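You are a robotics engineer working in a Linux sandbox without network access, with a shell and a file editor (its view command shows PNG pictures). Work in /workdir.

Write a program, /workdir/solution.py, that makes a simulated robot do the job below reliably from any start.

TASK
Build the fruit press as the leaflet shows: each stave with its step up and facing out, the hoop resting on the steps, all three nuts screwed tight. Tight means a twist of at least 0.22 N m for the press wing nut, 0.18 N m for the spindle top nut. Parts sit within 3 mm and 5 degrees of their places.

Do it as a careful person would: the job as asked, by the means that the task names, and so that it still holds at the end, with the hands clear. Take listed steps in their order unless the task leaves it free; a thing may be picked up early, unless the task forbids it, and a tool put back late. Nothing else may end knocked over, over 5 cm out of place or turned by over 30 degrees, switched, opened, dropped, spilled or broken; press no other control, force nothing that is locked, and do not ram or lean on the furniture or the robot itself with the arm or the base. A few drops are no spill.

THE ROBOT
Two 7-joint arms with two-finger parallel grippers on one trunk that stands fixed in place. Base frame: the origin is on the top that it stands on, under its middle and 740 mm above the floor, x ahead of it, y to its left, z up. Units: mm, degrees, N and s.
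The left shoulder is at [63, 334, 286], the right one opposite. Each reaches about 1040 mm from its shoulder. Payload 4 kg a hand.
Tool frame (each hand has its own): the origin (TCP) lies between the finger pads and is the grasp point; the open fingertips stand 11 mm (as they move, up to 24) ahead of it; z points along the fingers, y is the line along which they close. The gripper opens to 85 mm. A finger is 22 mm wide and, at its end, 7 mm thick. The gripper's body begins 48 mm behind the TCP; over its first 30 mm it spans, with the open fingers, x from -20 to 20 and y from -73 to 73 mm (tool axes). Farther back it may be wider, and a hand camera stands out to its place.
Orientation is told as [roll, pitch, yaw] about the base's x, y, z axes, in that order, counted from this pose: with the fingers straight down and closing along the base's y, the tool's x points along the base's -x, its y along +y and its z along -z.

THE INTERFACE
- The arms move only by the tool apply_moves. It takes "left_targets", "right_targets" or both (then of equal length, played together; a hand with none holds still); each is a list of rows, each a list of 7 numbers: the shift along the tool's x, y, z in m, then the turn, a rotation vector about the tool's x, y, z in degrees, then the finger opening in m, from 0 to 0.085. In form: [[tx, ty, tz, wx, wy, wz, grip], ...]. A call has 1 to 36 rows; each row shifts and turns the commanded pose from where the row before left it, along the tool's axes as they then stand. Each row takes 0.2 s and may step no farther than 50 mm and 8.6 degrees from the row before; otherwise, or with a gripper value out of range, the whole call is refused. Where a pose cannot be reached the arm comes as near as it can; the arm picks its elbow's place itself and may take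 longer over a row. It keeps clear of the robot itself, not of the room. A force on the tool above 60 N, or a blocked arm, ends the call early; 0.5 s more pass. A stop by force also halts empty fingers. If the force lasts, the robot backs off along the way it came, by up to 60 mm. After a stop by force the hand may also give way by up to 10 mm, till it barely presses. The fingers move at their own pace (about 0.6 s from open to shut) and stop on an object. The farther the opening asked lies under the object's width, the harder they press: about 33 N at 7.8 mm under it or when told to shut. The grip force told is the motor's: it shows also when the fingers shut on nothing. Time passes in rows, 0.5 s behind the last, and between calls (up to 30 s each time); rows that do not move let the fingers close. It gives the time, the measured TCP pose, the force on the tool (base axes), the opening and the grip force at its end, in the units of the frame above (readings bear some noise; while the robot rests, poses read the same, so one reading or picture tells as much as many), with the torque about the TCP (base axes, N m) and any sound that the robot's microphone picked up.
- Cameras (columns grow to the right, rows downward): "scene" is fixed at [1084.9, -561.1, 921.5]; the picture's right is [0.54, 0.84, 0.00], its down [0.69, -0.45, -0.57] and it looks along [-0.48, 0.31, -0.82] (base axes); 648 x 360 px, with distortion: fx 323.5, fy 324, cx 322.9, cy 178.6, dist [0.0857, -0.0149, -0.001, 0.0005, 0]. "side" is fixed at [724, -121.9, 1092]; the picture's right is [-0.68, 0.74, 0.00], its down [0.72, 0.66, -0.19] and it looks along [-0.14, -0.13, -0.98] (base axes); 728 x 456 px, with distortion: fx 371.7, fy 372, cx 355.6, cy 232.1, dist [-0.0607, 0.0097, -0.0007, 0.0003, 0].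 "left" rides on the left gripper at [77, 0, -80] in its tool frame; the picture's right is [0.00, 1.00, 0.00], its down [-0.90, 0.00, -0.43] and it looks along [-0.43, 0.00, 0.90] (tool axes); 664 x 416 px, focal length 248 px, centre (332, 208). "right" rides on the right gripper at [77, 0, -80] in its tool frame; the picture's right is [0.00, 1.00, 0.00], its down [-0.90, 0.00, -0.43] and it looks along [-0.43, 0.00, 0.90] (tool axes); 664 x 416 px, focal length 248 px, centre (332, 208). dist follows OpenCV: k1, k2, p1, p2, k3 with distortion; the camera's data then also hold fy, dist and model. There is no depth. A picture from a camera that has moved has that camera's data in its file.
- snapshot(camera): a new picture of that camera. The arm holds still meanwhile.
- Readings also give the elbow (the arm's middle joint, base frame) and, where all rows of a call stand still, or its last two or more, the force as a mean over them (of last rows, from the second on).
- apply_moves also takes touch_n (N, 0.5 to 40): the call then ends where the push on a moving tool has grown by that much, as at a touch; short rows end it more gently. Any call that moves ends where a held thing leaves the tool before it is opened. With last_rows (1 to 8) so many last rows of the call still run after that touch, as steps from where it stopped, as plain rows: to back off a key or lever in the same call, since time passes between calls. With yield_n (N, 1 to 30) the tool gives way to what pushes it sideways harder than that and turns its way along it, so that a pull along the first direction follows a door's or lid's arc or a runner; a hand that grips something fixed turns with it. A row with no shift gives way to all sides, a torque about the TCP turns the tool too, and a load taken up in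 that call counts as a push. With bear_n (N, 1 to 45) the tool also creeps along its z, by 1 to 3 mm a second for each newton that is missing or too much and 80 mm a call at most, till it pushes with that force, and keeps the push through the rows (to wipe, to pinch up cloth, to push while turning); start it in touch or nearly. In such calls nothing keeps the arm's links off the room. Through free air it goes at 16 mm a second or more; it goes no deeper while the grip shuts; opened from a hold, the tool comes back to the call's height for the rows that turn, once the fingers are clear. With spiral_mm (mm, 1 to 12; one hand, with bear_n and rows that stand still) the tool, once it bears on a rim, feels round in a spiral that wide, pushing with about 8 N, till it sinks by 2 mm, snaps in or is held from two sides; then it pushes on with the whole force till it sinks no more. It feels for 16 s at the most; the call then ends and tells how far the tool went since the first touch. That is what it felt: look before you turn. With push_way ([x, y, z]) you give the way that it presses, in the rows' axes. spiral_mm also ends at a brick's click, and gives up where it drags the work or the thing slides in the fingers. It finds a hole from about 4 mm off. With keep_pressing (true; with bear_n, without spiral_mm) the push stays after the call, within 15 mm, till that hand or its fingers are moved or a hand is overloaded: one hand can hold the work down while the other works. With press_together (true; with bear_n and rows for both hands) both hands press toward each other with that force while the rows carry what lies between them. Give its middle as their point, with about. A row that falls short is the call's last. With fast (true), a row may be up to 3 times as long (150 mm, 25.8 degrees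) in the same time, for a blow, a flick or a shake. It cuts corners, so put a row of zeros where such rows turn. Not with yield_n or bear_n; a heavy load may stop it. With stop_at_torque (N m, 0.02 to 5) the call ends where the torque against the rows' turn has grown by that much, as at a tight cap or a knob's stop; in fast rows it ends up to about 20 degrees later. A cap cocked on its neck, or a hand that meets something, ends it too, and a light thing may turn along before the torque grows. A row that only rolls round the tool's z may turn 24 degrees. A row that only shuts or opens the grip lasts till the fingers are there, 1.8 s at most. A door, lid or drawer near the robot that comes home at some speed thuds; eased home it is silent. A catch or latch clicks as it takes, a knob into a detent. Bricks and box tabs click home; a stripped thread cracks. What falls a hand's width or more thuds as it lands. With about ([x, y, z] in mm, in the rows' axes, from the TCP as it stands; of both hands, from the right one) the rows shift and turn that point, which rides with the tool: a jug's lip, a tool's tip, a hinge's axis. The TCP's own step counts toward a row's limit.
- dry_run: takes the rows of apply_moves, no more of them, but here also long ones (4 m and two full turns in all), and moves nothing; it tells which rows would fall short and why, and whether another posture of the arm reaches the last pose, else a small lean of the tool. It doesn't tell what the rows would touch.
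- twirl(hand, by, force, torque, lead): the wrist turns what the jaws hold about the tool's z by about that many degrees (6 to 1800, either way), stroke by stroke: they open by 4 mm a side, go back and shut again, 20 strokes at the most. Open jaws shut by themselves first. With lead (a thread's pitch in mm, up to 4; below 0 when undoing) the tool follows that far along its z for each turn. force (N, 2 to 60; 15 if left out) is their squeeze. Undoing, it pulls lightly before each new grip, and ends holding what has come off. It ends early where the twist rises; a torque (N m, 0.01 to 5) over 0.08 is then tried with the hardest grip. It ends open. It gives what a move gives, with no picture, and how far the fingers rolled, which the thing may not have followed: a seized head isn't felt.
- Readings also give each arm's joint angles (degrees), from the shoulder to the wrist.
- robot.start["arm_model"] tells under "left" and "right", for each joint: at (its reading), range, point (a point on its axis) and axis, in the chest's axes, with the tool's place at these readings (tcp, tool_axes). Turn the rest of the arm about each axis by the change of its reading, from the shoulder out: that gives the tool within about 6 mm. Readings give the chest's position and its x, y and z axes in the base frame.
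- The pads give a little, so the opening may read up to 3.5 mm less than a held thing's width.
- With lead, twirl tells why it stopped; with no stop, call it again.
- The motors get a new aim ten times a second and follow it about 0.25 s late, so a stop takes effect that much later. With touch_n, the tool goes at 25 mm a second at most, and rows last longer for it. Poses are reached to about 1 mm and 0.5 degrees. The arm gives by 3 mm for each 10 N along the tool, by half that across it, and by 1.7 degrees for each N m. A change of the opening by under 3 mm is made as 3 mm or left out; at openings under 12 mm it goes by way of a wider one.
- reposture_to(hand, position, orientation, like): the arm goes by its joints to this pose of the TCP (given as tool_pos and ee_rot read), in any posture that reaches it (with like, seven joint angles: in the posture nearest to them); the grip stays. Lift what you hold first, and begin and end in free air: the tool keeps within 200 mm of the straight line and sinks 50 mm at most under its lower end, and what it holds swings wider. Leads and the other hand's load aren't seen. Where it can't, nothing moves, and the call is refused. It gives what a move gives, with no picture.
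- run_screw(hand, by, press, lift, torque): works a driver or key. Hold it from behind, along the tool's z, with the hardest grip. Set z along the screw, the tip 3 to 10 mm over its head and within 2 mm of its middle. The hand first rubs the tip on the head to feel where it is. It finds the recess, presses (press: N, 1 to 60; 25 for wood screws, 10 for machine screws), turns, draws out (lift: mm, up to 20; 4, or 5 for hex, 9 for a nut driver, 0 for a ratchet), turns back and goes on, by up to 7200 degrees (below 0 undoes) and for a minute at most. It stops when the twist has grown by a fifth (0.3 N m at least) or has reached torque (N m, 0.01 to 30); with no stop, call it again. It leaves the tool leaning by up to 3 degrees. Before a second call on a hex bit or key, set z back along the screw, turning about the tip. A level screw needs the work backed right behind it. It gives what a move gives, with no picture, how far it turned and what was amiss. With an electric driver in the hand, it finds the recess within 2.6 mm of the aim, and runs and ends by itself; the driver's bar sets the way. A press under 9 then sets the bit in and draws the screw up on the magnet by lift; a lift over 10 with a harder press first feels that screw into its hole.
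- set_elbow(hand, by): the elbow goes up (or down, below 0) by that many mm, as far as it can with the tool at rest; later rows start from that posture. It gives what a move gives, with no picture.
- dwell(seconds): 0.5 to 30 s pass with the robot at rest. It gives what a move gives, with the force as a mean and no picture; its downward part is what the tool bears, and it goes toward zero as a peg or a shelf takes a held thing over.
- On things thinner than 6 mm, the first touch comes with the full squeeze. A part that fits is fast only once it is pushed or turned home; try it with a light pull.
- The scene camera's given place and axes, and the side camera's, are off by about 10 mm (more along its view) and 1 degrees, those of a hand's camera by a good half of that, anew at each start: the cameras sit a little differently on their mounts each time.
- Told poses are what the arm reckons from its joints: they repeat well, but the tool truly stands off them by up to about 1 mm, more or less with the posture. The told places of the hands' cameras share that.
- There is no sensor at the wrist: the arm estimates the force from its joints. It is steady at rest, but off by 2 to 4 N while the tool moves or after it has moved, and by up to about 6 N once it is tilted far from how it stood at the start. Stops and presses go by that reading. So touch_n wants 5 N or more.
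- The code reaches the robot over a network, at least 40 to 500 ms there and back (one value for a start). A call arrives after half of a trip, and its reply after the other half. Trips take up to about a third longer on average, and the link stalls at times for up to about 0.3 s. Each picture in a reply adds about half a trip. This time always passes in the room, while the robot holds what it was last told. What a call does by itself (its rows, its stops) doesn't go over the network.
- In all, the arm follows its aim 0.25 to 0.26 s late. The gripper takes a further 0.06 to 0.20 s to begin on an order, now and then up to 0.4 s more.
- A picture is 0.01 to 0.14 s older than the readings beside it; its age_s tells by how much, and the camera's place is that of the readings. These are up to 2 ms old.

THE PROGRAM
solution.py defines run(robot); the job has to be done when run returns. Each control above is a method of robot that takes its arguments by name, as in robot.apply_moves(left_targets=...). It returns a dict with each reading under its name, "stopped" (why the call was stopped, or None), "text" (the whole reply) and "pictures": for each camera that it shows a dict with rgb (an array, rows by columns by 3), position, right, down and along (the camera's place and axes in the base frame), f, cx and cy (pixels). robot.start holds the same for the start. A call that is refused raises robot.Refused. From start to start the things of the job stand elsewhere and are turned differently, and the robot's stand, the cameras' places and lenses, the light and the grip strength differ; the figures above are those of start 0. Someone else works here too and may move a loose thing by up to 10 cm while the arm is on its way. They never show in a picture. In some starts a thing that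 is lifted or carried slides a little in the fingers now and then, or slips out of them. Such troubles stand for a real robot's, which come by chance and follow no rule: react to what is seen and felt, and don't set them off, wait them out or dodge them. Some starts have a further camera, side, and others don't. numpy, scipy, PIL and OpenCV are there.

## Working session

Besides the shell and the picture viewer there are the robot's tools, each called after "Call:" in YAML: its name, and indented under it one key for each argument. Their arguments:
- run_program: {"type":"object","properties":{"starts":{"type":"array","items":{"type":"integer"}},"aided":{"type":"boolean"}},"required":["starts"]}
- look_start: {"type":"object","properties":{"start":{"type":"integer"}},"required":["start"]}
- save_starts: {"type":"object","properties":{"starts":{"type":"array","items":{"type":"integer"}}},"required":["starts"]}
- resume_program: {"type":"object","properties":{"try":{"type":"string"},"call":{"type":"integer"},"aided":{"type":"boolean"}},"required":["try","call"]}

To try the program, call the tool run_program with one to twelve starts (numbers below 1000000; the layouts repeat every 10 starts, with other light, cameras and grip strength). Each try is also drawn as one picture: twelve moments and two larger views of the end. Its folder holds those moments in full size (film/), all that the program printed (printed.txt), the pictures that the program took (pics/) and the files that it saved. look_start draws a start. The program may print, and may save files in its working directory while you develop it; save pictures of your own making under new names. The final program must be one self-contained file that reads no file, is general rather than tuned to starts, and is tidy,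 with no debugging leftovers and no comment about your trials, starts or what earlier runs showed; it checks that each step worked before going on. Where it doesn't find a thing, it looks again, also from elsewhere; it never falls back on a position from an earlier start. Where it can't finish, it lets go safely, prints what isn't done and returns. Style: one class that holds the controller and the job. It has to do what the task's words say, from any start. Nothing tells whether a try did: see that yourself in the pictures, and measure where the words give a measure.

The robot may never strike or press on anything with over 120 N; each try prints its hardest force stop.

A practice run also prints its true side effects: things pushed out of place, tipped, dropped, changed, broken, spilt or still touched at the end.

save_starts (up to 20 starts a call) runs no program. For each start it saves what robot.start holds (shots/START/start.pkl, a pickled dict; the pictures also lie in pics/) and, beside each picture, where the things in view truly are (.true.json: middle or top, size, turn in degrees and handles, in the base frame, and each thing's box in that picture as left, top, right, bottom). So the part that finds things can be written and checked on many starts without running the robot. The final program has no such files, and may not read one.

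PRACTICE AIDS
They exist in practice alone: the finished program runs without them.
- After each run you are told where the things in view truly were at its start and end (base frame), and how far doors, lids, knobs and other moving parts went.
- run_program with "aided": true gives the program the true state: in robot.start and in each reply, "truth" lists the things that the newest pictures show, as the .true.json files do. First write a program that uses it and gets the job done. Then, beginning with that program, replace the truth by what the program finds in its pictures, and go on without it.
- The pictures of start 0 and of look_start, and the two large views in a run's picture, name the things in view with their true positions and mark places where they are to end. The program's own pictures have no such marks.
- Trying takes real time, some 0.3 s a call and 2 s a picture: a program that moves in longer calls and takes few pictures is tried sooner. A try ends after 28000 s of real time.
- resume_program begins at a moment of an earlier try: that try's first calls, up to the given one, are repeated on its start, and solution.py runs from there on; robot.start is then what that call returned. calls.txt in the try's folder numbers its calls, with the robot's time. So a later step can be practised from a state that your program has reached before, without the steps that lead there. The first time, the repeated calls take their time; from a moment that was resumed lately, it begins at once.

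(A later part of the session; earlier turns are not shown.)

```bash
cd /workdir && wc -l src/*.py && cat src/a_geometry.py src/b_parts.py
```

```text
   331 src/a_geometry.py
   103 src/b_parts.py
   268 src/c_vision.py
   211 src/d_arm.py
   189 src/d_grips.py
   884 src/e_control.py
     4 src/z_run.py
  1990 total
"""Builds the fruit press: ring, staves, hoop, plunger, beam, wing nuts, turning bar, top nut.

Units are mm, degrees and N. Poses are 4 x 4 matrices in the robot's base frame.
"""
from itertools import product
from types import SimpleNamespace as Record

import cv2
import numpy as np
from scipy import ndimage
from scipy.optimize import linear_sum_assignment
from scipy.spatial import ConvexHull
from scipy.spatial.transform import Rotation

X, Y, Z = np.eye(3)


# ---------------------------------------------------------------- poses

def unit(v):
    v = np.asarray(v, float)
    return v / np.maximum(np.linalg.norm(v, axis=-1, keepdims=True), 1e-12)


def shift(x=0.0, y=0.0, z=0.0):
    T = np.eye(4)
    T[:3, 3] = x, y, z
    return T


def turn(axis, angle=1.0):
    """Turn by the rotation vector axis * angle."""
    T = np.eye(4)
    T[:3, :3] = cv2.Rodrigues(np.radians(np.asarray(axis, float) * angle))[0]
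    return T


def frame(origin, z, x):
    """Pose at origin with this z axis, and its x axis as near to x as can be."""
    T = shift(*origin)
    z = unit(z)
    y = unit(np.cross(z, x))
    T[:3, :3] = np.stack([np.cross(y, z), y, z], axis=1)
    return T


def inverse(T):
    return np.linalg.inv(T)


def place(T, points):
    return np.asarray(points, float) @ T[:3, :3].T + T[:3, 3]


def place_balls(poses, balls):
    """The balls (rows of centre and radius) as they lie at each of these poses."""
    centres = balls[:, :3] @ poses[:, :3, :3].transpose(0, 2, 1) + poses[:, None, :3, 3]
    return np.dstack([centres, np.broadcast_to(balls[:, 3], centres.shape[:2])])


def about(point, T):
    """The turn T, made about a point."""
    return shift(*point) @ T @ shift(*-np.asarray(point, float))


def rotation_vector(R):
    return Rotation.from_matrix(R[:3, :3]).as_rotvec(degrees=True)


def heading(angle):
    return np.array([np.cos(np.radians(angle)), np.sin(np.radians(angle)), 0.0])


def bearing(v):
    return float(np.degrees(np.arctan2(v[1], v[0])))


def angle_between(a, b):
    return float(np.degrees(np.arccos(np.clip(unit(a) @ unit(b), -1, 1))))


def distance(a, b):
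    return float(np.linalg.norm(np.asarray(a, float) - b))


def swing(a, b):
    """The rotation vector that takes direction a to b."""
    return unit(np.cross(a, b)) * angle_between(a, b)


def lifted(T, height):
    return shift(z=height) @ T


def blend(A, B, stride=40.0, angle=8.0, long_way=False):
    """Poses after A up to B: z leans over the short way, while the pose rolls about it."""
    lean = swing(A[:3, 2], B[:3, 2])
    roll = bearing((turn(lean) @ A)[:3, :3].T @ B[:3, 0])
    if long_way:
        roll -= np.copysign(360, roll)
    count = int(max(distance(A[:3, 3], B[:3, 3]) / stride, np.hypot(np.linalg.norm(lean), roll) / angle)) + 1
    shares = np.arange(1, count + 1)[:, None] / count
    leans, rolls = (Rotation.from_rotvec(shares * v, degrees=True).as_matrix() for v in (lean, roll * Z))
    poses = np.tile(np.eye(4), (count, 1, 1))
    poses[:, :3, :3] = leans @ A[:3, :3] @ rolls
    poses[:, :3, 3] = A[:3, 3] + shares * (B[:3, 3] - A[:3, 3])
    return poses


def through(start, poses, **steps):
    """The way from start through these poses, in small steps."""
    return np.concatenate([blend(A, B, **steps) for A, B in zip([start, *poses], poses)])


def apart(A, B):
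    """Distance and angle between two poses."""
    return distance(A[:3, 3], B[:3, 3]), float(np.linalg.norm(rotation_vector(inverse(A) @ B)))


def both_ways(*values):
    return sorted({*values, *(-v for v in values)})


def spun(step, end=360):
    return [turn(Z, a) for a in range(0, end, step)]


def attitudes(step, rolls):
    """Turns that point z every way, with each of these rolls about it."""
    return [turn(Z, slew) @ turn(X, lean) @ roll for lean in range(0, 181, step) for roll in rolls
            for slew in np.linspace(0, 360, max(1, round(360 * np.sin(np.radians(lean)) / step)), endpoint=False)]


def grid(radius, step, heights=(0,)):
    ticks = np.arange(-(radius // step), radius // step + 1) * step
    return np.array([p for p in product(ticks, ticks, heights) if np.hypot(*p[:2]) <= radius], float)


def outside(outline, points):
    """How far the points lie outside the convex hull of the outline's points, seen from above."""
    sides = ConvexHull(outline[:, :2]).equations
    return (points[..., :2] @ sides[:, :2].T + sides[:, 2]).max(axis=-1)


# ---------------------------------------------------------------- shapes
#
# A shape holds what a camera can see of a thing and what a hand can bump into:
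#   edges   rows of point, direction and the normals of the two faces that meet there
#   cones   rows of two axis points and two radii, whose outlines depend on the view
#   solids  convex pieces, each an array of corner points

def shape(edges=(), cones=(), solids=()):
    return Record(edges=np.reshape(edges, (-1, 4, 3)), cones=np.reshape(cones, (-1, 8)),
                  solids=[np.asarray(s, float) for s in solids], hulls=None)


def join(*shapes):
    return shape(np.concatenate([s.edges for s in shapes]), np.concatenate([s.cones for s in shapes]),
                 [solid for s in shapes for solid in s.solids])


def moved(s, T):
    edges = s.edges @ T[:3, :3].T
    edges[:, 0] += T[:3, 3]
    cones = np.c_[place(T, s.cones[:, :3]), place(T, s.cones[:, 3:6]), s.cones[:, 6:]]
    return shape(edges, cones, [place(T, solid) for solid in s.solids])


def bulk(s):
    """The shape without anything to match in a picture."""
    return shape(solids=s.solids)


def cropped(s, centre, radius):
    """The shape with only those edges and outlines that lie near the centre."""
    edges, cones = (np.linalg.norm(points - centre, axis=1) < radius for points in (s.edges[:, 0], s.cones[:, 3:6]))
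    return shape(s.edges[edges], s.cones[cones], s.solids)


def corners(s, T=np.eye(4)):
    return place(T, np.concatenate(s.solids))


def grounded(s, T, height=0.0):
    """The pose, raised or lowered till the shape's lowest point is at this height."""
    return lifted(T, height - corners(s, T)[:, 2].min())


def line(a, b, n1, n2, step):
    a, b = np.asarray(a, float), np.asarray(b, float)
    count = max(1, round(distance(a, b) / step))
    return [(a + (b - a) * (i + 0.5) / count, unit(b - a), n1, n2) for i in range(count)]


def rectangle(width, depth, x=0.0, y=0.0):
    return np.array([(-1, -1), (1, -1), (1, 1), (-1, 1)]) * (width / 2, depth / 2) + (x, y)


def circle(radius, count=24, x=0.0, y=0.0):
    angles = np.linspace(0, 2 * np.pi, count, endpoint=False)
    return np.c_[x + radius * np.cos(angles), y + radius * np.sin(angles)]


def rim(outline, z, face=1, hole=False, step=3.0):
    """Edges round an anticlockwise outline on a face that looks up (1) or down (-1)."""
    edges = []
    for a, b in zip(outline, np.roll(outline, -1, axis=0)):
        side = unit([b[1] - a[1], a[0] - b[0], 0])
        edges += line([*a, z], [*b, z], face * Z, face * Z if hole else side, step)
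    return shape(edges)


def tier(outline, z):
    return np.c_[outline, np.full(len(outline), z)]


def polytope(*tiers, step=3.0):
    """The convex hull of these sets of points, with its sharp edges."""
    points = np.vstack(tiers)
    hull, edges = ConvexHull(points), []
    for face, (triangle, neighbours) in enumerate(zip(hull.simplices, hull.neighbors)):
        for far_corner, neighbour in enumerate(neighbours):
            n1, n2 = hull.equations[[face, neighbour], :3]
            if face < neighbour and n1 @ n2 < 0.9:
                edges += line(*points[np.delete(triangle, far_corner)], n1, n2, step)
    return shape(edges, solids=[points])


def prism(outline, z0, z1, step=3.0):
    return polytope(tier(outline, z0), tier(outline, z1), step=step)


def box(width, depth, z0, z1, x=0.0, y=0.0, step=3.0):
    return prism(rectangle(width, depth, x, y), z0, z1, step)


def rod(r0, r1, z0, z1, ends=(1, -1), step=3.0):
    """A cylinder or cone on the z axis, with rims at the named ends (1 top, -1 foot)."""
    solid = [(*p, z) for r, z in ((r0, z0), (r1, z1)) for p in circle(r, 12 if r0 < 20 else 24)]
    body = shape(cones=[0, 0, z0, 0, 0, z1, r0, r1], solids=[solid])
    rims = [rim(circle(r, max(16, int(6.3 * r / step))), z, face, step=99)
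            for r, z, face in ((r1, z1, 1), (r0, z0, -1)) if face in ends]
    return join(body, *rims)


def tube(inner, outer, z0, z1, step=3.0):
    count = int(6.3 * outer / step)
    sector = [(*(r * heading(a)[:2]), z) for r in (inner + 0.4, outer) for a in (-7.5, 7.5) for z in (z0, z1)]
    body = shape(cones=[0, 0, z0, 0, 0, z1, outer, outer],
                 solids=[place(turn(Z, a), sector) for a in range(0, 360, 15)])
    return join(body, *[rim(circle(r, count), z, face, hole=r == inner, step=99)
                        for r in (inner, outer) for z, face in ((z1, 1), (z0, -1))])


def hulls(s):
    """Face planes, bounding boxes and bounding spheres of a shape's solids."""
    if s.hulls is None:
        faces = [np.unique(ConvexHull(solid).equations.round(4), axis=0) for solid in s.solids]
        most = max(len(f) for f in faces)
        centres = np.array([solid.mean(axis=0) for solid in s.solids])
        lows, highs = (np.array([end(solid, axis=0) for solid in s.solids]) for end in (np.min, np.max))
        s.hulls = Record(
            planes=np.array([np.vstack([f] + [f[:1]] * (most - len(f))) for f in faces]), centres=centres,
            lows=lows, highs=highs, low=lows.min(axis=0), high=highs.max(axis=0),
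            radii=np.array([np.linalg.norm(solid - c, axis=1).max() for solid, c in zip(s.solids, centres)]))
    return s.hulls


def hidden(s, T, eye, points):
    """Which points the shape at pose T hides from the eye."""
    h, back = hulls(s), inverse(T)
    eye, points = place(back, eye), place(back, points)
    rays = points - eye
    along = np.clip((h.centres - eye) @ rays.T / (rays ** 2).sum(axis=1), 0, 1)
    gaps = np.linalg.norm(eye + along[..., None] * rays - h.centres[:, None], axis=2)
    solid, ray = np.nonzero(gaps < h.radii[:, None])
    planes = h.planes[solid]
    start = planes[..., :3] @ eye + planes[..., 3] + 0.3
    slope = np.einsum("nfk,nk->nf", planes[..., :3], rays[ray])
    slope[slope == 0] = 1e-9
    cut = -start / slope
    enter = np.where(slope < 0, cut, 0).max(axis=1, initial=0)
    leave = np.where(slope > 0, cut, 1).min(axis=1, initial=1)
    result = np.zeros(len(points), bool)
    result[ray[enter < leave]] = True
    return result


def gaps_to(s, T, balls, enough):
    """For each set of balls (rows of centre and radius), its distance to the shape at pose T."""
    h = hulls(s)
    result = np.full(len(balls), float(enough))
    centres = place(inverse(T), balls[..., :3])
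    outside = np.maximum(h.low - centres, centres - h.high).max(axis=-1)
    which, ball = np.nonzero(outside - balls[..., 3] < enough)
    centres, radii = centres[which, ball], balls[which, ball, 3]
    for planes, low, high in zip(h.planes, h.lows, h.highs):
        rough = np.linalg.norm(np.maximum(np.maximum(low - centres, centres - high), 0), axis=1)
        near = rough - radii < enough
        if near.any():
            depth = (centres[near] @ planes[:, :3].T + planes[:, 3]).max(axis=1)
            np.minimum.at(result, which[near], np.where(depth > 0, np.maximum(depth, rough[near]), depth) - radii[near])
    return result


def visible_edges(s, T, eye, others=(), most=1500):
    """Points and directions, in the shape's frame, of the edges and outlines that the eye sees."""
    local = place(inverse(T), eye)
    facing = (np.einsum("nfk,nk->nf", s.edges[:, 2:], unit(local - s.edges[:, 0])) > 0.03).any(axis=1)
    points, ways = [s.edges[facing, 0]], [s.edges[facing, 1]]
    for cone in s.cones:
        a, b, ra, rb = cone[:3], cone[3:6], cone[6], cone[7]
        axis, length = unit(b - a), distance(a, b)
        height = (local - a) @ axis
        out = local - a - height * axis
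        cos = (ra + (rb - ra) * height / length) / max(np.linalg.norm(out), 1e-6)
        if abs(cos) < 0.97:
            count = max(2, int(length / 2.5))
            for side in (1, -1):
                radial = cos * unit(out) + side * np.sqrt(1 - cos ** 2) * np.cross(axis, unit(out))
                way = b - a + (rb - ra) * radial
                points.append(a + ra * radial + np.outer((np.arange(count) + 0.5) / count, way))
                ways.append(np.tile(unit(way), (count, 1)))
    points, ways = np.concatenate(points), np.concatenate(ways)
    some = np.linspace(0, len(points) - 1, min(most, len(points))).astype(int)
    points, ways = points[some], ways[some]
    for other, pose in [(s, T), *others]:
        keep = ~hidden(other, pose, eye, place(T, points))
        points, ways = points[keep], ways[keep]
    return points, ways



# ---------------------------------------------------------------- the shapes of the things
#
# Each part's frame has z up as it stands in the finished press, with the origin in its foot.
# The base's x runs from post to post and its spout points along -y.

MAT_TOP, BLOCK_TOP, RAIL_TOP, PAN_FLOOR = 8.0, 18.0, 20.0, 30.0
POST_X, POST_SHOULDER, POST_TOP = 82.0, 170.0, 203.0
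RING_HEIGHT, SLOT_RADIUS = 17.0, 50.0
STAVE_HEIGHT, STAVE_STEP = 102.0, 88.0
HOOP_HEIGHT, BAR_HEIGHT = 26.0, 12.0
BEAM_HEIGHT, SQUARE_FOOT, SQUARE_TOP, SPINDLE_TOP = 16.0, 60.5, 71.0, 86.5
THREAD_PITCH = 1.25

# The ring's slots in the order of filling, those away from the spout first. A stave's step looks along its -y.
SLOTS = [turn(Z, angle + 90) @ shift(y=-SLOT_RADIUS) for angle in (18, 90, 162, 54, 126, 198, 270, 342, 234, 306)]
RACK_SLOTS = [shift(x, y, MAT_TOP) for x in range(-104, 105, 52) for y in (-35, 35)]
RACK_REST = shift(0, 107, 53.6)


def base_shape():
    def oval(a, b):
        points = circle(1, 72)
        return points * (a, b) / (np.abs(points) ** 5).sum(axis=1, keepdims=True) ** 0.2

    outer, inner, top = oval(111.5, 82), oval(106.5, 77), 37.9
    edges = join(prism(outer, 22, top, step=5), rim(inner, top, hole=True, step=5)).edges
    at_spout = (np.abs(edges[:, 0, 0]) < 12) & (edges[:, 0, 1] < 0)
    walls = [[(*p, z) for p in (*outer[[i - 3, i]], *inner[[i - 3, i]]) for z in (0, top)] for i in range(0, 72, 3)]
    floor = [(*p, z) for p in inner[::3] for z in (0, PAN_FLOOR)]
    post = join(rod(7.9, 7.9, PAN_FLOOR, 167, ends=(1,)), rod(3.9, 3.9, 167, 199, ends=()),
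                rod(3.9, 2, 199, POST_TOP, ends=()))
    return join(shape(edges[~at_spout], solids=[*walls, floor]), box(20, 22, 24, top - 2, y=-92.5),
                moved(post, shift(POST_X)), moved(post, shift(-POST_X)))


def ring_shape():
    slot = rim(rectangle(24, 12), RING_HEIGHT, hole=True)
    ear = join(box(37.3, 26, 0, 10, x=76.65), rim(circle(8.9, 20, POST_X), 10, hole=True))
    return join(tube(40, 63, 0, RING_HEIGHT), ear, moved(ear, turn(Z, 180)), *[moved(slot, T) for T in SLOTS])


def stave_shape():
    plank, tongue = rectangle(24, 12), rectangle(24, 6, y=3)
    s = join(polytope(tier(rectangle(21, 9), 0), tier(plank, 2.5), tier(plank, STAVE_STEP), step=2),
             polytope(tier(tongue, STAVE_STEP), tier(tongue, 98), tier(rectangle(19.6, 1.6, y=3), STAVE_HEIGHT), step=2))
    seam = np.isclose(s.edges[:, 0, 2], STAVE_STEP) & (s.edges[:, 0, 1] > 0.1)
    return shape(s.edges[~seam], solids=s.solids)


def plunger_shape():
    return join(rod(39.4, 39.4, 0, 15.6), rod(12.3, 12.3, 15.6, 89, ends=()), rod(12.35, 12.35, 89, 92))


def beam_shape():
    holes = [rim(circle(4.5, 16, x), BEAM_HEIGHT, hole=True) for x in (POST_X, -POST_X)]
    spindle = join(rod(8.1, 8.1, -42.5, 0, ends=(-1,)), rod(13.2, 13.2, BEAM_HEIGHT, 24.2),
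                   rod(8.1, 8.1, 24.2, 55.3, ends=()), rod(9.5, 9.5, 55.3, SQUARE_FOOT, step=2),
                   box(10, 10, SQUARE_FOOT, SQUARE_TOP, step=2), rod(3.1, 3.1, SQUARE_TOP, 82.5, ends=()),
                   rod(3.1, 1.5, 82.5, SPINDLE_TOP, ends=()))
    return join(box(195.5, 28, 0, BEAM_HEIGHT), *holes, spindle)


def bar_shape():
    arm = join(rod(3, 3, 14, 39, ends=()), rod(5.85, 5.85, 39, 62, ends=(-1,)), rod(5.85, 3.35, 62, 65, ends=(1,)))
    holes = [rim(rectangle(11.2, 11.2), z, face, hole=True, step=2) for z, face in ((BAR_HEIGHT, 1), (0, -1))]
    return join(box(27.6, 27.6, 0, BAR_HEIGHT, step=2), *holes,
                *[moved(arm, shift(z=BAR_HEIGHT / 2) @ turn(Y, a)) for a in (90, -90)])


def bore(height):
    return join(*[rim(circle(3.8, 16), z, face, hole=True) for z, face in ((height, 1), (0, -1))])


def wing_nut_shape():
    outline = [(7.2, 3.3), (12.5, 4), (20.9, 15.3), (19.2, 20.8), (13.6, 21.7), (7.2, 11)]
    wing = moved(prism(outline, -1.85, 1.85, step=1.5), turn(X, 90))
    return join(rod(8.8, 8.8, 0, 11, step=1.5), bore(11), wing, moved(wing, turn(Z, 180)))


def top_nut_shape():
    return join(rod(13.4, 13.4, 4.4, 16.6, step=1.5), rod(8, 8, 0, 4.4, ends=(-1,), step=1.5), bore(16.6))


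def rack_shape():
    """The rack's frame lies on the table amid its ten slots."""
    rails = [box(248, 22, MAT_TOP, RAIL_TOP, y=y, step=6) for y in (35, -35)]
    pegs = [moved(rod(3.2, 3.2, MAT_TOP, 17, ends=(1,)), shift(x, -110)) for x in (110, -110)]
    rests = [box(12, 41, MAT_TOP, 58, x=x, y=107, step=6) for x in (58, -58)]
    return join(box(270, 280, 0, MAT_TOP, y=-5, step=6), *rails, *pegs, *rests, box(24, 24, MAT_TOP, BLOCK_TOP, y=-110))


def leaflet_shape():
    """A board that leans back toward +y on a wedge."""
    board = moved(box(442, 3, 0, 306, y=1.5, step=8), turn(X, -30))
    return join(board, shape(solids=[np.vstack([board.solids[0], board.solids[0] * (1, 1, 0)])]))


def stand_shape(arms):
    """The robot's camera mast and the pedestals of its arms."""
    pedestals = [moved(rod(58, 58, 0, arm.points[1, 2] + 50), shift(*arm.points[0, :2])) for arm in arms]
    return bulk(join(rod(46, 46, 0, 52), rod(32, 32, 52, 210), rod(22, 22, 210, 1100), *pedestals))
```

```bash
cd /workdir && cat src/c_vision.py src/d_arm.py
```

```text
# ---------------------------------------------------------------- pictures
#
# A view holds a picture, its camera's pose (x right, y down, z along the view),
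# its lens, and a mask of the pixels that the robot's own fingers leave free.

# The share of a shape's edges that has to show: of a thing that is expected there, of one that is sought,
# and to end the search.
SEEN, FOUND, CLEAR = 0.25, 0.33, 0.45


def make_view(picture, mount=np.eye(4), table=None):
    rgb = picture["rgb"]
    told = frame(picture["position"], picture["along"], picture["right"])
    lab = cv2.cvtColor(rgb.astype(np.float32) / 255, cv2.COLOR_RGB2Lab)
    return Record(rgb=rgb, lab=cv2.GaussianBlur(lab, (0, 0), 0.6), told=told, pose=told @ mount,
                  focal=np.array([picture["f"], picture.get("fy", picture["f"])]),
                  centre=np.array([picture["cx"], picture["cy"]]) - 0.5,
                  dist=np.asarray(picture.get("dist", np.zeros(5)), float),
                  free=np.ones(rgb.shape[:2], np.uint8), slopes={}, table=table)


def project(view, points):
    local = place(inverse(view.pose), points)
    flat = local[..., :2] / np.maximum(local[..., 2:], 1.0)
    if view.dist.any():
        r2 = np.minimum((flat ** 2).sum(axis=-1, keepdims=True), 2.0)
        flat = flat * (1 + view.dist[0] * r2 + view.dist[1] * r2 ** 2)
    return np.where(local[..., 2:] > 1, flat * view.focal + view.centre, -1e4)


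def sample(image, pixels, smooth=cv2.INTER_LINEAR):
    """The image at these pixels, zero outside."""
    flat = pixels.reshape(-1, 2).astype(np.float32)
    padded = np.zeros((len(flat) // 1024 + 1, 1024, 2), np.float32)
    padded.reshape(-1, 2)[:len(flat)] = np.clip(flat, -100, 5000)
    values = cv2.remap(image, padded, None, smooth)
    return values.reshape(-1, *image.shape[2:])[:len(flat)].reshape(pixels.shape[:-1] + image.shape[2:])


def in_sight(view, pixels, border=3):
    size = np.array(view.free.shape[::-1])
    inside = ((pixels > border) & (pixels < size - 1 - border)).all(axis=-1)
    return inside & (sample(view.free, pixels, cv2.INTER_NEAREST) > 0)


def edge_pixels(view, points, ways):
    """Pixels of edge points, and the normals of the edges there."""
    pixels = project(view, points)
    along = unit(project(view, points + 0.2 * ways) - pixels)
    return pixels, np.stack([-along[..., 1], along[..., 0]], axis=-1)


def find_edges(view, pixels, normals, reach):
    """Offset along each normal to the likeliest edge within reach pixels, and its contrast."""
    steps = np.arange(-2 * np.ceil(reach) - 3, 2 * np.ceil(reach) + 4) / 2
    along = np.stack([normals[:, 1], -normals[:, 0]], axis=1)
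    scan = pixels[:, None] + steps[:, None] * normals[:, None]
    profile = sum(sample(view.lab, scan + k * along[:, None], cv2.INTER_CUBIC) for k in (-1, 0, 1)) / 3
    slope = np.linalg.norm(profile[:, 2:] - profile[:, :-2], axis=2)
    before, middle, after = slope[:, :-2], slope[:, 1:-1], slope[:, 2:]
    steps = steps[2:-2]
    peak = (middle >= before) & (middle > after) & in_sight(view, scan[:, 2:-2])
    merit = np.where(peak, np.sqrt(middle) * np.exp(-(steps / reach) ** 2), 0)
    best = np.arange(len(pixels)), merit.argmax(axis=1)
    a, b, c = before[best], middle[best], after[best]
    offset = steps[best[1]] + 0.25 * np.clip((c - a) / np.maximum(2 * b - a - c, 1e-6), -1, 1)
    return offset, np.where(merit[best] > 0, b, 0)


def fit(s, T, views, spread, reaches=(8, 5, 3, 2, 1.5, 1.5), others=(), axes=None):
    """Move the shape from pose T till its edges lie on those in the views.

    spread is how far the pose may be off, along and about the axes of the pose `axes`
    (by default the shape's own); 0 holds that freedom fixed. The result has the pose, the
    share of its edge points that found an edge (less for a shape that others mostly hide), and their number.
    """
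    spread = np.asarray(spread, float)
    axes = T if axes is None else axes
    grip = inverse(axes) @ T
    x = np.zeros(6)

    def pose(x):
        return axes @ shift(*x[:3] * spread[:3]) @ turn(x[3:] * spread[3:]) @ grip

    for reach in reaches:
        now, slopes, offsets, contrasts = pose(x), [], [], []
        nudged = [pose(x + 1e-3 * e) for e in np.eye(6)]
        for view in views:
            points, ways = visible_edges(s, now, view.pose[:3, 3], others)
            pixels, normals = edge_pixels(view, place(now, points), ways @ now[:3, :3].T)
            seen = in_sight(view, pixels)
            points, pixels, normals = points[seen], pixels[seen], normals[seen]
            offset, contrast = find_edges(view, pixels, normals, reach)
            slopes.append(np.stack([((project(view, place(n, points)) - pixels) * normals).sum(axis=1) / 1e-3
                                    for n in nudged], axis=1))
            offsets.append(offset)
            contrasts.append(contrast)
        slope, offset, contrast = map(np.concatenate, (slopes, offsets, contrasts))
        count = len(offset)
        if count < 8:
            return Record(pose=T, share=0.0, count=count)
        trust = contrast ** 2 / (contrast ** 2 + 3.0 ** 2)
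        step = np.zeros(6)
        for scale in (0.6, 0.4, 0.3, 0.3):
            weight = trust / (1 + ((offset - slope @ step) / (scale * reach)) ** 2) ** 2
            normal = slope.T * weight @ slope + np.eye(6)
            step = np.linalg.solve(normal, slope.T @ (weight * offset) - x)
        x = x + step
        hits = np.sum(trust * np.exp(-((offset - slope @ step) / 0.8) ** 2))
    unhidden = sum(in_sight(view, project(view, place(now, visible_edges(s, now, view.pose[:3, 3])[0]))).sum()
                   for view in views if others)
    return Record(pose=pose(x), share=float(hits / max(count, 0.45 * unhidden, 40)), count=count)


def slope_map(view, blur):
    """Per pixel, the products of the colour slopes, scaled so that a clear edge counts 1."""
    if blur not in view.slopes:
        gx, gy = (cv2.Sobel(view.lab, cv2.CV_32F, *d, scale=0.125) for d in ((1, 0), (0, 1)))
        xx, xy, yy = ((a * b).sum(axis=2) for a, b in ((gx, gx), (gx, gy), (gy, gy)))
        products = np.dstack([xx - yy, 2 * xy]) * (view.free / (xx + yy + 3.0 ** 2))[..., None]
        view.slopes[blur] = cv2.GaussianBlur(products.astype(np.float32), (0, 0), blur) * np.float32(1 + 0.6 * blur)
    return view.slopes[blur]


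def in_the_way(others, views, centre, radius):
    """Those of the shapes and poses that may hide a ball from these views."""
    sight = np.concatenate([np.linspace((*centre, radius), (*view.pose[:3, 3], 0), 30) for view in views])
    return [(s, T) for s, T in others if gaps_to(s, T, sight[None], 8)[0] < 8]


def sweep(s, poses, shifts, views, blur, others=()):
    """Score each pose at each shift by how well the shape's edges run along those in the views."""
    scores = np.zeros((len(poses), len(shifts)))
    for i, T in enumerate(poses):
        total = 1e-6
        for view in views:
            points, ways = visible_edges(s, T, view.pose[:3, 3], others, most=130)
            points = place(T, points)
            _, n = edge_pixels(view, points, ways @ T[:3, :3].T)
            pixels = project(view, points + shifts[:, None])
            doubled = np.c_[n[:, 0] ** 2 - n[:, 1] ** 2, 2 * n[:, 0] * n[:, 1]]
            scores[i] += (sample(slope_map(view, blur), pixels) * doubled).sum(axis=(1, 2))
            total = total + in_sight(view, pixels).sum(axis=1) + 20
        scores[i] /= total
    return scores


def likeliest(fits):
    return max(fits, key=lambda result: result.share)


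def search(s, poses, shifts, views, blur, spread, others=(), keep=6, axes=None):
    """The best fit from among the best of these poses and shifts."""
    middle, size = (hulls(s).low + hulls(s).high) / 2, distance(hulls(s).low, hulls(s).high) / 2
    others = in_the_way(others, views, place(poses[0], middle), size + np.abs(shifts).max())
    scores = sweep(s, poses, shifts, views, blur, others)
    results = []
    for i in np.argsort(-scores.max(axis=1))[:keep]:
        T = shift(*shifts[scores[i].argmax()]) @ poses[i]
        pivot = shift(*place(T, middle)) if axes is None else axes
        results.append(fit(s, T, views, spread, (2.5 * blur, 1.7 * blur, 3, 2, 1.5), others, pivot))
    return likeliest(results)


# A colour is told by the limits of log(red / green), log(green / blue) and log(brightness),
# each less that of the table top in the same camera.
COLOURS = {
    "red": ((0.3, 3), (-0.5, 0.25), (-3, 1)),
    "oak": ((0.07, 0.45), (0.16, 0.55), (-1.7, 0.3)),
    "brass": ((-0.3, 0.45), (0.52, 4), (-2, 1)),
    "blue": ((-0.5, -0.1), (-0.45, -0.1), (-1.2, 0.3)),
    "iron": ((-0.24, 0), (-0.28, -0.03), (-2.5, -0.45)),
    "black": ((-0.6, 0.05), (-0.6, 0.05), (-5, -0.75)),
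    "white": ((-0.25, -0.06), (-0.25, -0.06), (-0.3, 1))}


def shades(rgb):
    return np.log(rgb + np.float32(4)) @ np.array([(1, 0, 1 / 3), (-1, 1, 1 / 3), (0, -1, 1 / 3)], np.float32)


def table_shade(views):
    """The shade of the table top, which is most of what is bright in front of the robot."""
    pixels = [project(view, grid(330, 15) + 330 * X) for view in views]
    seen = np.concatenate([shades(sample(view.rgb, p))[in_sight(view, p)] for view, p in zip(views, pixels)])
    return np.median(seen[seen[:, 2] > np.median(seen[:, 2]) - 0.15], axis=0)


def colour_map(view, colour):
    """For each pixel, from 0 to 1, whether it has this colour."""
    low, high = np.array(COLOURS[colour], np.float32).T
    shade = shades(cv2.GaussianBlur(view.rgb, (0, 0), 0.7)) - view.table
    return np.clip(np.minimum(shade - low, high - shade).min(axis=2) / 0.06 + 0.5, 0, 1)


def altered(view, **changes):
    return Record(**{**vars(view), "slopes": {}, **changes})


def favouring(view, colour):
    """The view, with the edges that touch this colour counting most in a sweep."""
    near = cv2.dilate(cv2.blur(colour_map(view, colour), (3, 3)), np.ones((7, 7)))
    return altered(view, free=view.free * (0.25 + 0.75 * near))


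def uncovered(view, solids):
    """The view's free pixels, less those that these solids cover."""
    free = view.free.copy()
    for solid in solids:
        pixels = project(view, solid)
        pixels = pixels[pixels[:, 0] > -1e4]
        if len(pixels) > 2:
            cv2.fillConvexPoly(free, cv2.convexHull(np.int32(np.round(pixels))), 0)
    return cv2.erode(free, np.ones((3, 3)))


def sightings(thing, views, area, heights, known):
    """Points in the area where the views agree on the thing's colour, which no known thing accounts for."""
    step = max(thing.girth / 5, np.ptp(area[:, :2], axis=0).max() / 260)
    plane = np.dstack(np.meshgrid(*[np.arange(v.min(), v.max(), step) for v in area.T[:2]], 0))
    width = 2 * round(thing.girth / step) + 1
    disc = cv2.GaussianBlur(np.pad(cv2.getStructuringElement(cv2.MORPH_ELLIPSE, (width, width)), 2) * 1.0, (0, 0), 1)
    colours = [colour_map(view, thing.colour) for view in views]
    solids = [(place(t.pose, solid), t.colour == thing.colour) for t in known for solid in t.shape.solids]
    layers = []
    for z in heights:
        covers = [solid if alike else np.maximum(solid, (-1e4, -1e4, z)) for solid, alike in solids
                  if alike or solid[:, 2].max() > z + 3]
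        sums = np.zeros((*plane.shape[:2], 3))
        for view, colour in zip(views, colours):
            free = uncovered(view, covers)
            seen = sample(np.dstack([colour * free, free]), project(view, plane + z * Z))
            seen = cv2.filter2D(seen, -1, disc / disc.sum(), borderType=cv2.BORDER_CONSTANT)
            sums += np.dstack([seen, np.sqrt(np.maximum(seen[..., 0] * seen[..., 1], 0))])
        agreed = (sums[..., 2] / (sums[..., 1] + 0.3)) ** 2
        around = cv2.blur(agreed, (3 * width, 3 * width), borderType=cv2.BORDER_REPLICATE)
        layers.append(agreed - around if thing.tumbles else agreed)
    merit, best = np.max(layers, axis=0) * (outside(area, plane) < 0), np.argmax(layers, axis=0)
    peaks = np.argwhere((merit == ndimage.maximum_filter(merit, width)) & (merit > max(0.02, 0.12 * merit.max())))
    return [plane[i, j] + heights[best[i, j]] * Z for i, j in sorted(peaks, key=lambda peak: -merit[tuple(peak)])]


def match(thing, s, point, turns, views, others):
    """The best fit of the thing's shape s, in one of these turns, with the middle of its colour near the point."""
    views = [view for view in views if in_sight(view, project(view, point + grid(thing.girth, thing.girth))).any()]
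    poses = [shift(*point) @ R @ shift(*-thing.middle) for R in turns]
    if not views:
        return Record(pose=poses[0], share=0.0, count=0)
    pixel = np.median([distance(view.pose[:3, 3], point) / view.focal[0] for view in views])
    doubt = max(0.4 * thing.girth, thing.slack) + 4 * pixel + 3
    blur = int(np.clip(round(max(doubt / 7, thing.radius / 20) / pixel), 2, 4))
    step = 1.6 * blur * pixel
    if thing.tumbles:
        shifts, spread = grid(doubt, step, both_ways(0, max(1.5 * step, 0.3 * thing.girth))), (4, 4, 4, 8, 8, 8)
    else:
        poses, shifts, spread = [lifted(T, -T[2, 3]) for T in poses], grid(thing.girth, step), (9, 9, 0, 0, 0, 4)
    best = search(s, poses, shifts, [favouring(view, thing.colour) for view in views], blur, spread, others)
    rivals = [fit(s, best.pose @ T, views, spread, (3, 2, 1.5), others, shift(*point)) for T in thing.lookalikes]
    best = likeliest([best, *rivals])
    if thing.tumbles:
        core = np.array([[(*place(best.pose, solid.mean(axis=0)), 0) for solid in s.solids]])
        depth = -min([core[0, :, 2].min(), *(gaps_to(other, T, core, 1)[0] for other, T in others)])
        skin = place_balls(best.pose[None], outline_balls(s))
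        afloat = min([skin[0, :, 2].min(), *(gaps_to(other, T, skin, 30)[0] for other, T in others)])
        best.share *= np.clip(1 - max(depth, (afloat - 4 * pixel) / 2) / 12, 0.4, 1)
    return best


# ---------------------------------------------------------------- arms and hands

HANDS = ("right", "left")
OTHER = dict(zip(HANDS, HANDS[::-1]))
DOWN = np.diag([-1.0, 1.0, -1.0, 1.0])
CAMERA = frame([77, 0, -80], [-0.43, 0, 0.90], Y)
WIDE = 85.0
NEAREST, FARTHEST = 258.0, 722.0
UNSEEN_HEIGHT = 290.0


def make_arm(start, hand):
    """The arm's joint points, joint axes and tool pose with all joints at zero."""
    model = start["arm_model"][hand]
    chest = frame(start["chest position"], start["chest axes"][2], start["chest axes"][0])
    arm = Record(points=place(chest, model["point"]), axes=unit(model["axis"]) @ chest[:3, :3].T,
                 tool=chest @ frame(model["tcp"], model["tool_axes"][2], model["tool_axes"][0]))
    tools, points, axes = arm_chain(arm, -np.array([model["at"]]))
    return Record(points=points[0], axes=axes[0], tool=tools[0], limits=np.array(model["range"]),
                  wrist=place(inverse(tools[0]), points[0, 5]))


def arm_chain(arm, postures):
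    """Tool poses, joint points and joint axes for rows of joint angles."""
    angles = np.radians(postures)[..., None, None]
    cross = np.cross(np.eye(3), arm.axes[:, None])
    links = np.tile(np.eye(4), (len(postures), 7, 1, 1))
    links[..., :3, :3] += np.sin(angles) * cross + (1 - np.cos(angles)) * (cross @ cross)
    links[..., :3, 3] = arm.points - np.einsum("njab,jb->nja", links[..., :3, :3], arm.points)
    for j in range(1, 7):
        links[:, j] = links[:, j - 1] @ links[:, j]
    points, axes = (np.einsum("njab,jb->nja", links[..., :3, :3], v) for v in (arm.points, arm.axes))
    return links[:, 6] @ arm.tool, points + links[..., :3, 3], axes


def follow(arm, postures, goals, rounds=2):
    """Postures that reach the goals with the least joint motion, as the robot chooses them."""
    for _ in range(rounds):
        tools, points, axes = arm_chain(arm, postures)
        left = goals[:, :3, :3] @ tools[:, :3, :3].transpose(0, 2, 1)
        error = np.c_[(goals - tools)[:, :3, 3] / 1000, (left - left.transpose(0, 2, 1))[:, [2, 0, 1], [1, 2, 0]] / 2]
        slopes = np.dstack([np.cross(axes, tools[:, None, :3, 3] - points) / 1000, axes])
        normal = slopes.transpose(0, 2, 1) @ slopes + 1e-5 * np.eye(6)
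        postures = postures + np.degrees(slopes @ np.linalg.solve(normal, error[..., None]))[..., 0]
    return postures


def track(arm, posture, way):
    postures = []
    for goal in way:
        posture = follow(arm, posture[None], goal[None])[0]
        postures.append(posture)
    return np.array(postures)


def stretch(arm, tools):
    """From the shoulder to the wrist, for each tool pose."""
    return tools[:, :3, :3] @ arm.wrist + tools[:, :3, 3] - arm.points[1]


def elbow_up(arm, tools):
    """The postures that reach these tool poses with the elbow at its highest."""
    def zyz(R):
        return np.degrees(np.c_[np.arctan2(R[:, 1, 2], R[:, 0, 2]), np.arccos(np.clip(R[:, 2, 2], -1, 1)),
                                np.arctan2(R[:, 2, 1], -R[:, 2, 0])])

    upper, fore = distance(arm.points[3], arm.points[1]), distance(arm.points[5], arm.points[3])
    out = stretch(arm, tools)
    span = np.clip(np.linalg.norm(out, axis=1), upper - fore + 1, upper + fore - 1)
    lift = np.degrees(np.arccos((upper ** 2 + span ** 2 - fore ** 2) / (2 * upper * span)))
    bend = np.degrees(np.arccos((span ** 2 - upper ** 2 - fore ** 2) / (2 * upper * fore)))
    lean = np.degrees(np.arctan2(np.hypot(out[:, 0], out[:, 1]), out[:, 2])) - lift
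    slew = np.degrees(np.arctan2(out[:, 1], out[:, 0]))
    forearm = Rotation.from_euler("ZY", np.c_[slew, lean + bend], degrees=True).as_matrix()
    wrist = zyz(forearm.transpose(0, 2, 1) @ tools[:, :3, :3] @ arm.tool[:3, :3].T)
    senses = np.sign(arm.axes.sum(axis=1))
    return follow(arm, np.c_[slew, lean, 0 * slew, bend, wrist] * senses, tools)


def leeway(arm, postures):
    """Degrees that each posture keeps from the joints' ends, from reaching backward and from singular postures."""
    ends = np.minimum(postures - arm.limits[:, 0], arm.limits[:, 1] - postures) * (1, 1, 1, 2, 1, 1.5, 1)
    slew, lean, swivel, elbow, _, wrist, _ = postures.T
    return np.min([ends.min(axis=1), 120 - np.abs(slew), 105 - np.abs(swivel), elbow - 10, wrist - 12,
                   np.hypot(lean, np.abs(swivel) - 90) - 15], axis=0)


def within_reach(arm, tools, nearest, farthest):
    """The poses, slid level toward or away from the shoulder till the arm reaches them."""
    out = stretch(arm, tools)
    flat = np.hypot(out[:, 0], out[:, 1])
    least, most = (np.sqrt(np.maximum(r ** 2 - out[:, 2] ** 2, 170 ** 2)) for r in (nearest, farthest))
    tools = tools.copy()
    tools[:, :2, 3] += out[:, :2] * (np.clip(flat, least, most) / flat - 1)[:, None]
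    return tools


def arm_balls(arm, postures):
    """Balls along the upper arm and the forearm, for each posture."""
    points = arm_chain(arm, postures)[1]
    shares = np.linspace(0.2, 1, 9)[:, None]
    centres = np.hstack([points[:, [a]] + shares * (points[:, [b]] - points[:, [a]]) for a, b in ((1, 3), (3, 5))])
    return np.dstack([centres, np.full(centres.shape[:2], 52.0)])


def fingertip(gap):
    """How far the fingertips stand ahead of the TCP; they swing forward as they shut."""
    return np.sqrt(57.5 ** 2 - (gap / 2 - 5.7) ** 2) - 33


def hand_balls(gap):
    """Balls that fill the gripper, its camera and the wrist, in the tool's frame."""
    def fill(radius, xs, a, b, count):
        return [(x, y, z, radius) for x in xs for y, z in np.linspace(a, b, count)]

    y, tip = gap / 2, fingertip(gap)
    finger = np.array(
        fill(0.5, (-10.5, 0, 10.5), (y + 0.5, tip - 0.5), (y + 6, tip - 0.5), 2)
        + fill(3.25, (-7.75, 0, 7.75), (y + 3.25, tip - 3.25), (y + 3.25, tip - 35), 7)
        + fill(3.5, (-7.5, 0, 7.5), (y + 7, tip - 9), (y + 10, tip - 35), 5)
        + fill(7, (-7, 7), (y + 12, tip - 40), (y + 25, tip - 51), 3)
        + fill(7, (-5, 5), (y + 25, tip - 51), (55 + gap / 12, -63 - gap / 3.5), 5)
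        + fill(6.5, (-13, 0, 13), (y + 7.6, tip - 44.5), (13, -77), 6)
        + fill(10, (-10, 10), (8, -68), (45, -72), 4)
        + fill(22, (-9, 9), (0, -100), (20, -100), 2))
    body = (fill(43, (0,), (0, -128), (0, -310), 7) + fill(43, (45,), (0, -148), (0, -165), 2)
            + fill(26, (50, 83), (0, -104), (0, -104), 1) + fill(20, (-37,), (0, -98), (0, -118), 2))
    return np.vstack([finger, finger * (1, -1, 1, 1), body])


def outline_balls(s, spacing=7.0):
    """Small balls over a shape's corners, edges and rods."""
    rods = [np.linspace(cone[[0, 1, 2, 6]], cone[[3, 4, 5, 7]], 8)[1:-1] for cone in s.cones if cone[6] < 14]
    points = np.vstack([corners(s), s.edges[:, 0]])
    points = points[np.unique(np.round(points / spacing), axis=0, return_index=True)[1]]
    return np.vstack([np.c_[points, np.full(len(points), 1.0)], *rods])


def mask_fingers(view, gap):
    """Mark the pixels of a hand camera's view that its own gripper covers."""
    balls = hand_balls(gap)
    centres = place(view.told @ inverse(CAMERA), balls[:, :3])
    depths = place(inverse(view.pose), centres)[:, 2]
    for pixel, depth, ball in zip(project(view, centres), depths, balls):
        if ball[3] < 15 and depth > 15:
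            cv2.circle(view.free, np.int32(np.round(pixel)), int(view.focal[0] * (ball[3] + 1.8) / depth + 1), 0, -1)


def pad_shape():
    """The edges of the wide open finger pads that the hand's own camera sees, in the tool's frame."""
    inner, near, far, tip, root = 43.05, 10.7, -11.3, 12.1, -25.5
    side = [(near, inner + y, z) for y, z in ((1.5, tip - 3.1), (6.75, tip - 3.1), (6.75, root), (1.5, root))]
    lines = [*zip(side, side[1:] + side[:1]), ((8, inner, tip), (-8.5, inner, tip)),
             ((far, inner, tip - 6), (far, inner, root + 1)), ((far, inner, root), (far, inner + 4, root))]
    edges = np.concatenate([line(a, b, X, X, 1.0)[1:-1] for a, b in lines])
    return shape(np.concatenate([edges, edges * (1, -1, 1)]), solids=box(1, 1, root - 2, root - 1).solids)


def find_mount(view):
    """How a hand camera sits off its told place, judged by where it sees the open fingers."""
    view, pads = altered(view, pose=CAMERA, free=np.ones_like(view.free)), pad_shape()
    depths = [shift(*depth * CAMERA[:3, 2]) for depth in range(-39, 40, 3)]
    shifts = grid(20, 1.5) @ CAMERA[:3, :3].T
    depth, across = divmod(sweep(pads, depths, shifts, [view], 2).argmax(), len(shifts))
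    pose = shift(*shifts[across]) @ depths[depth]
    for reaches in ((5, 3, 2, 1.5), (1.5, 1.2)):
        pose = fit(pads, pose, [view], (3, 3, 3, 1, 1, 1), reaches).pose
    return inverse(CAMERA) @ inverse(pose) @ CAMERA


def middle_pose(poses):
    return shift(*np.median([T[:3, 3] for T in poses], axis=0)) @ turn(np.median([*map(rotation_vector, poses)], axis=0))


def trim_mount(mount, views, scene):
    """The mount, turned about the finger pads till the views agree with the scene's shape."""
    pads, errors, weights = shift(z=-7), [], []
    for view in views:
        axes = view.told @ inverse(CAMERA) @ pads
        result = fit(scene, np.eye(4), [view], (0, 0, 0, 0.3, 0.3, 0.3), (3, 2, 1.5), axes=axes)
        errors.append(rotation_vector(inverse(axes) @ result.pose @ axes))
        weights.append(result.share * result.count + 1e-6)
    error = about(pads[:3, 3], turn(np.average(errors, axis=0, weights=weights)))
    return inverse(CAMERA) @ inverse(error) @ CAMERA @ mount


def overview_poses(arm, slew):
    """Tool poses from which the hand's camera sees the table from high above, the inmost two first."""
    side, poses = -np.sign(arm.points[1, 1]), []
    for azimuth, radius, roll, slant in ((55, 480, -70, 0), (55, 470, 80, 0), (25, 560, 0, 20), (-5, 430, 80, 0),
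                                         (20, 400, 0, -15), (-5, 450, -70, 0)):
        out = heading(side * (azimuth + slew))
        eye = arm.points[1] * (1, 1, 0) + radius * out + 490 * Z
        poses.append(frame(eye, np.tan(np.radians(slant)) * out - Z, heading(bearing(out) + side * roll - 90)))
    return within_reach(arm, np.array(poses) @ inverse(CAMERA), 300, 700)


def rest_pose(arm):
    azimuth = 35 * np.sign(arm.points[1, 1])
    return shift(*arm.points[1, :2], 400) @ turn(Z, azimuth) @ shift(400) @ turn(Z, 180) @ DOWN


def rest_posture(arm):
    return elbow_up(arm, rest_pose(arm)[None])


def stroke(tool):
    """From this tool pose half a turn to the right, and back to the middle of it."""
    return [tool @ turn(Z, angle) for angle in (90, 180, 90)]
```

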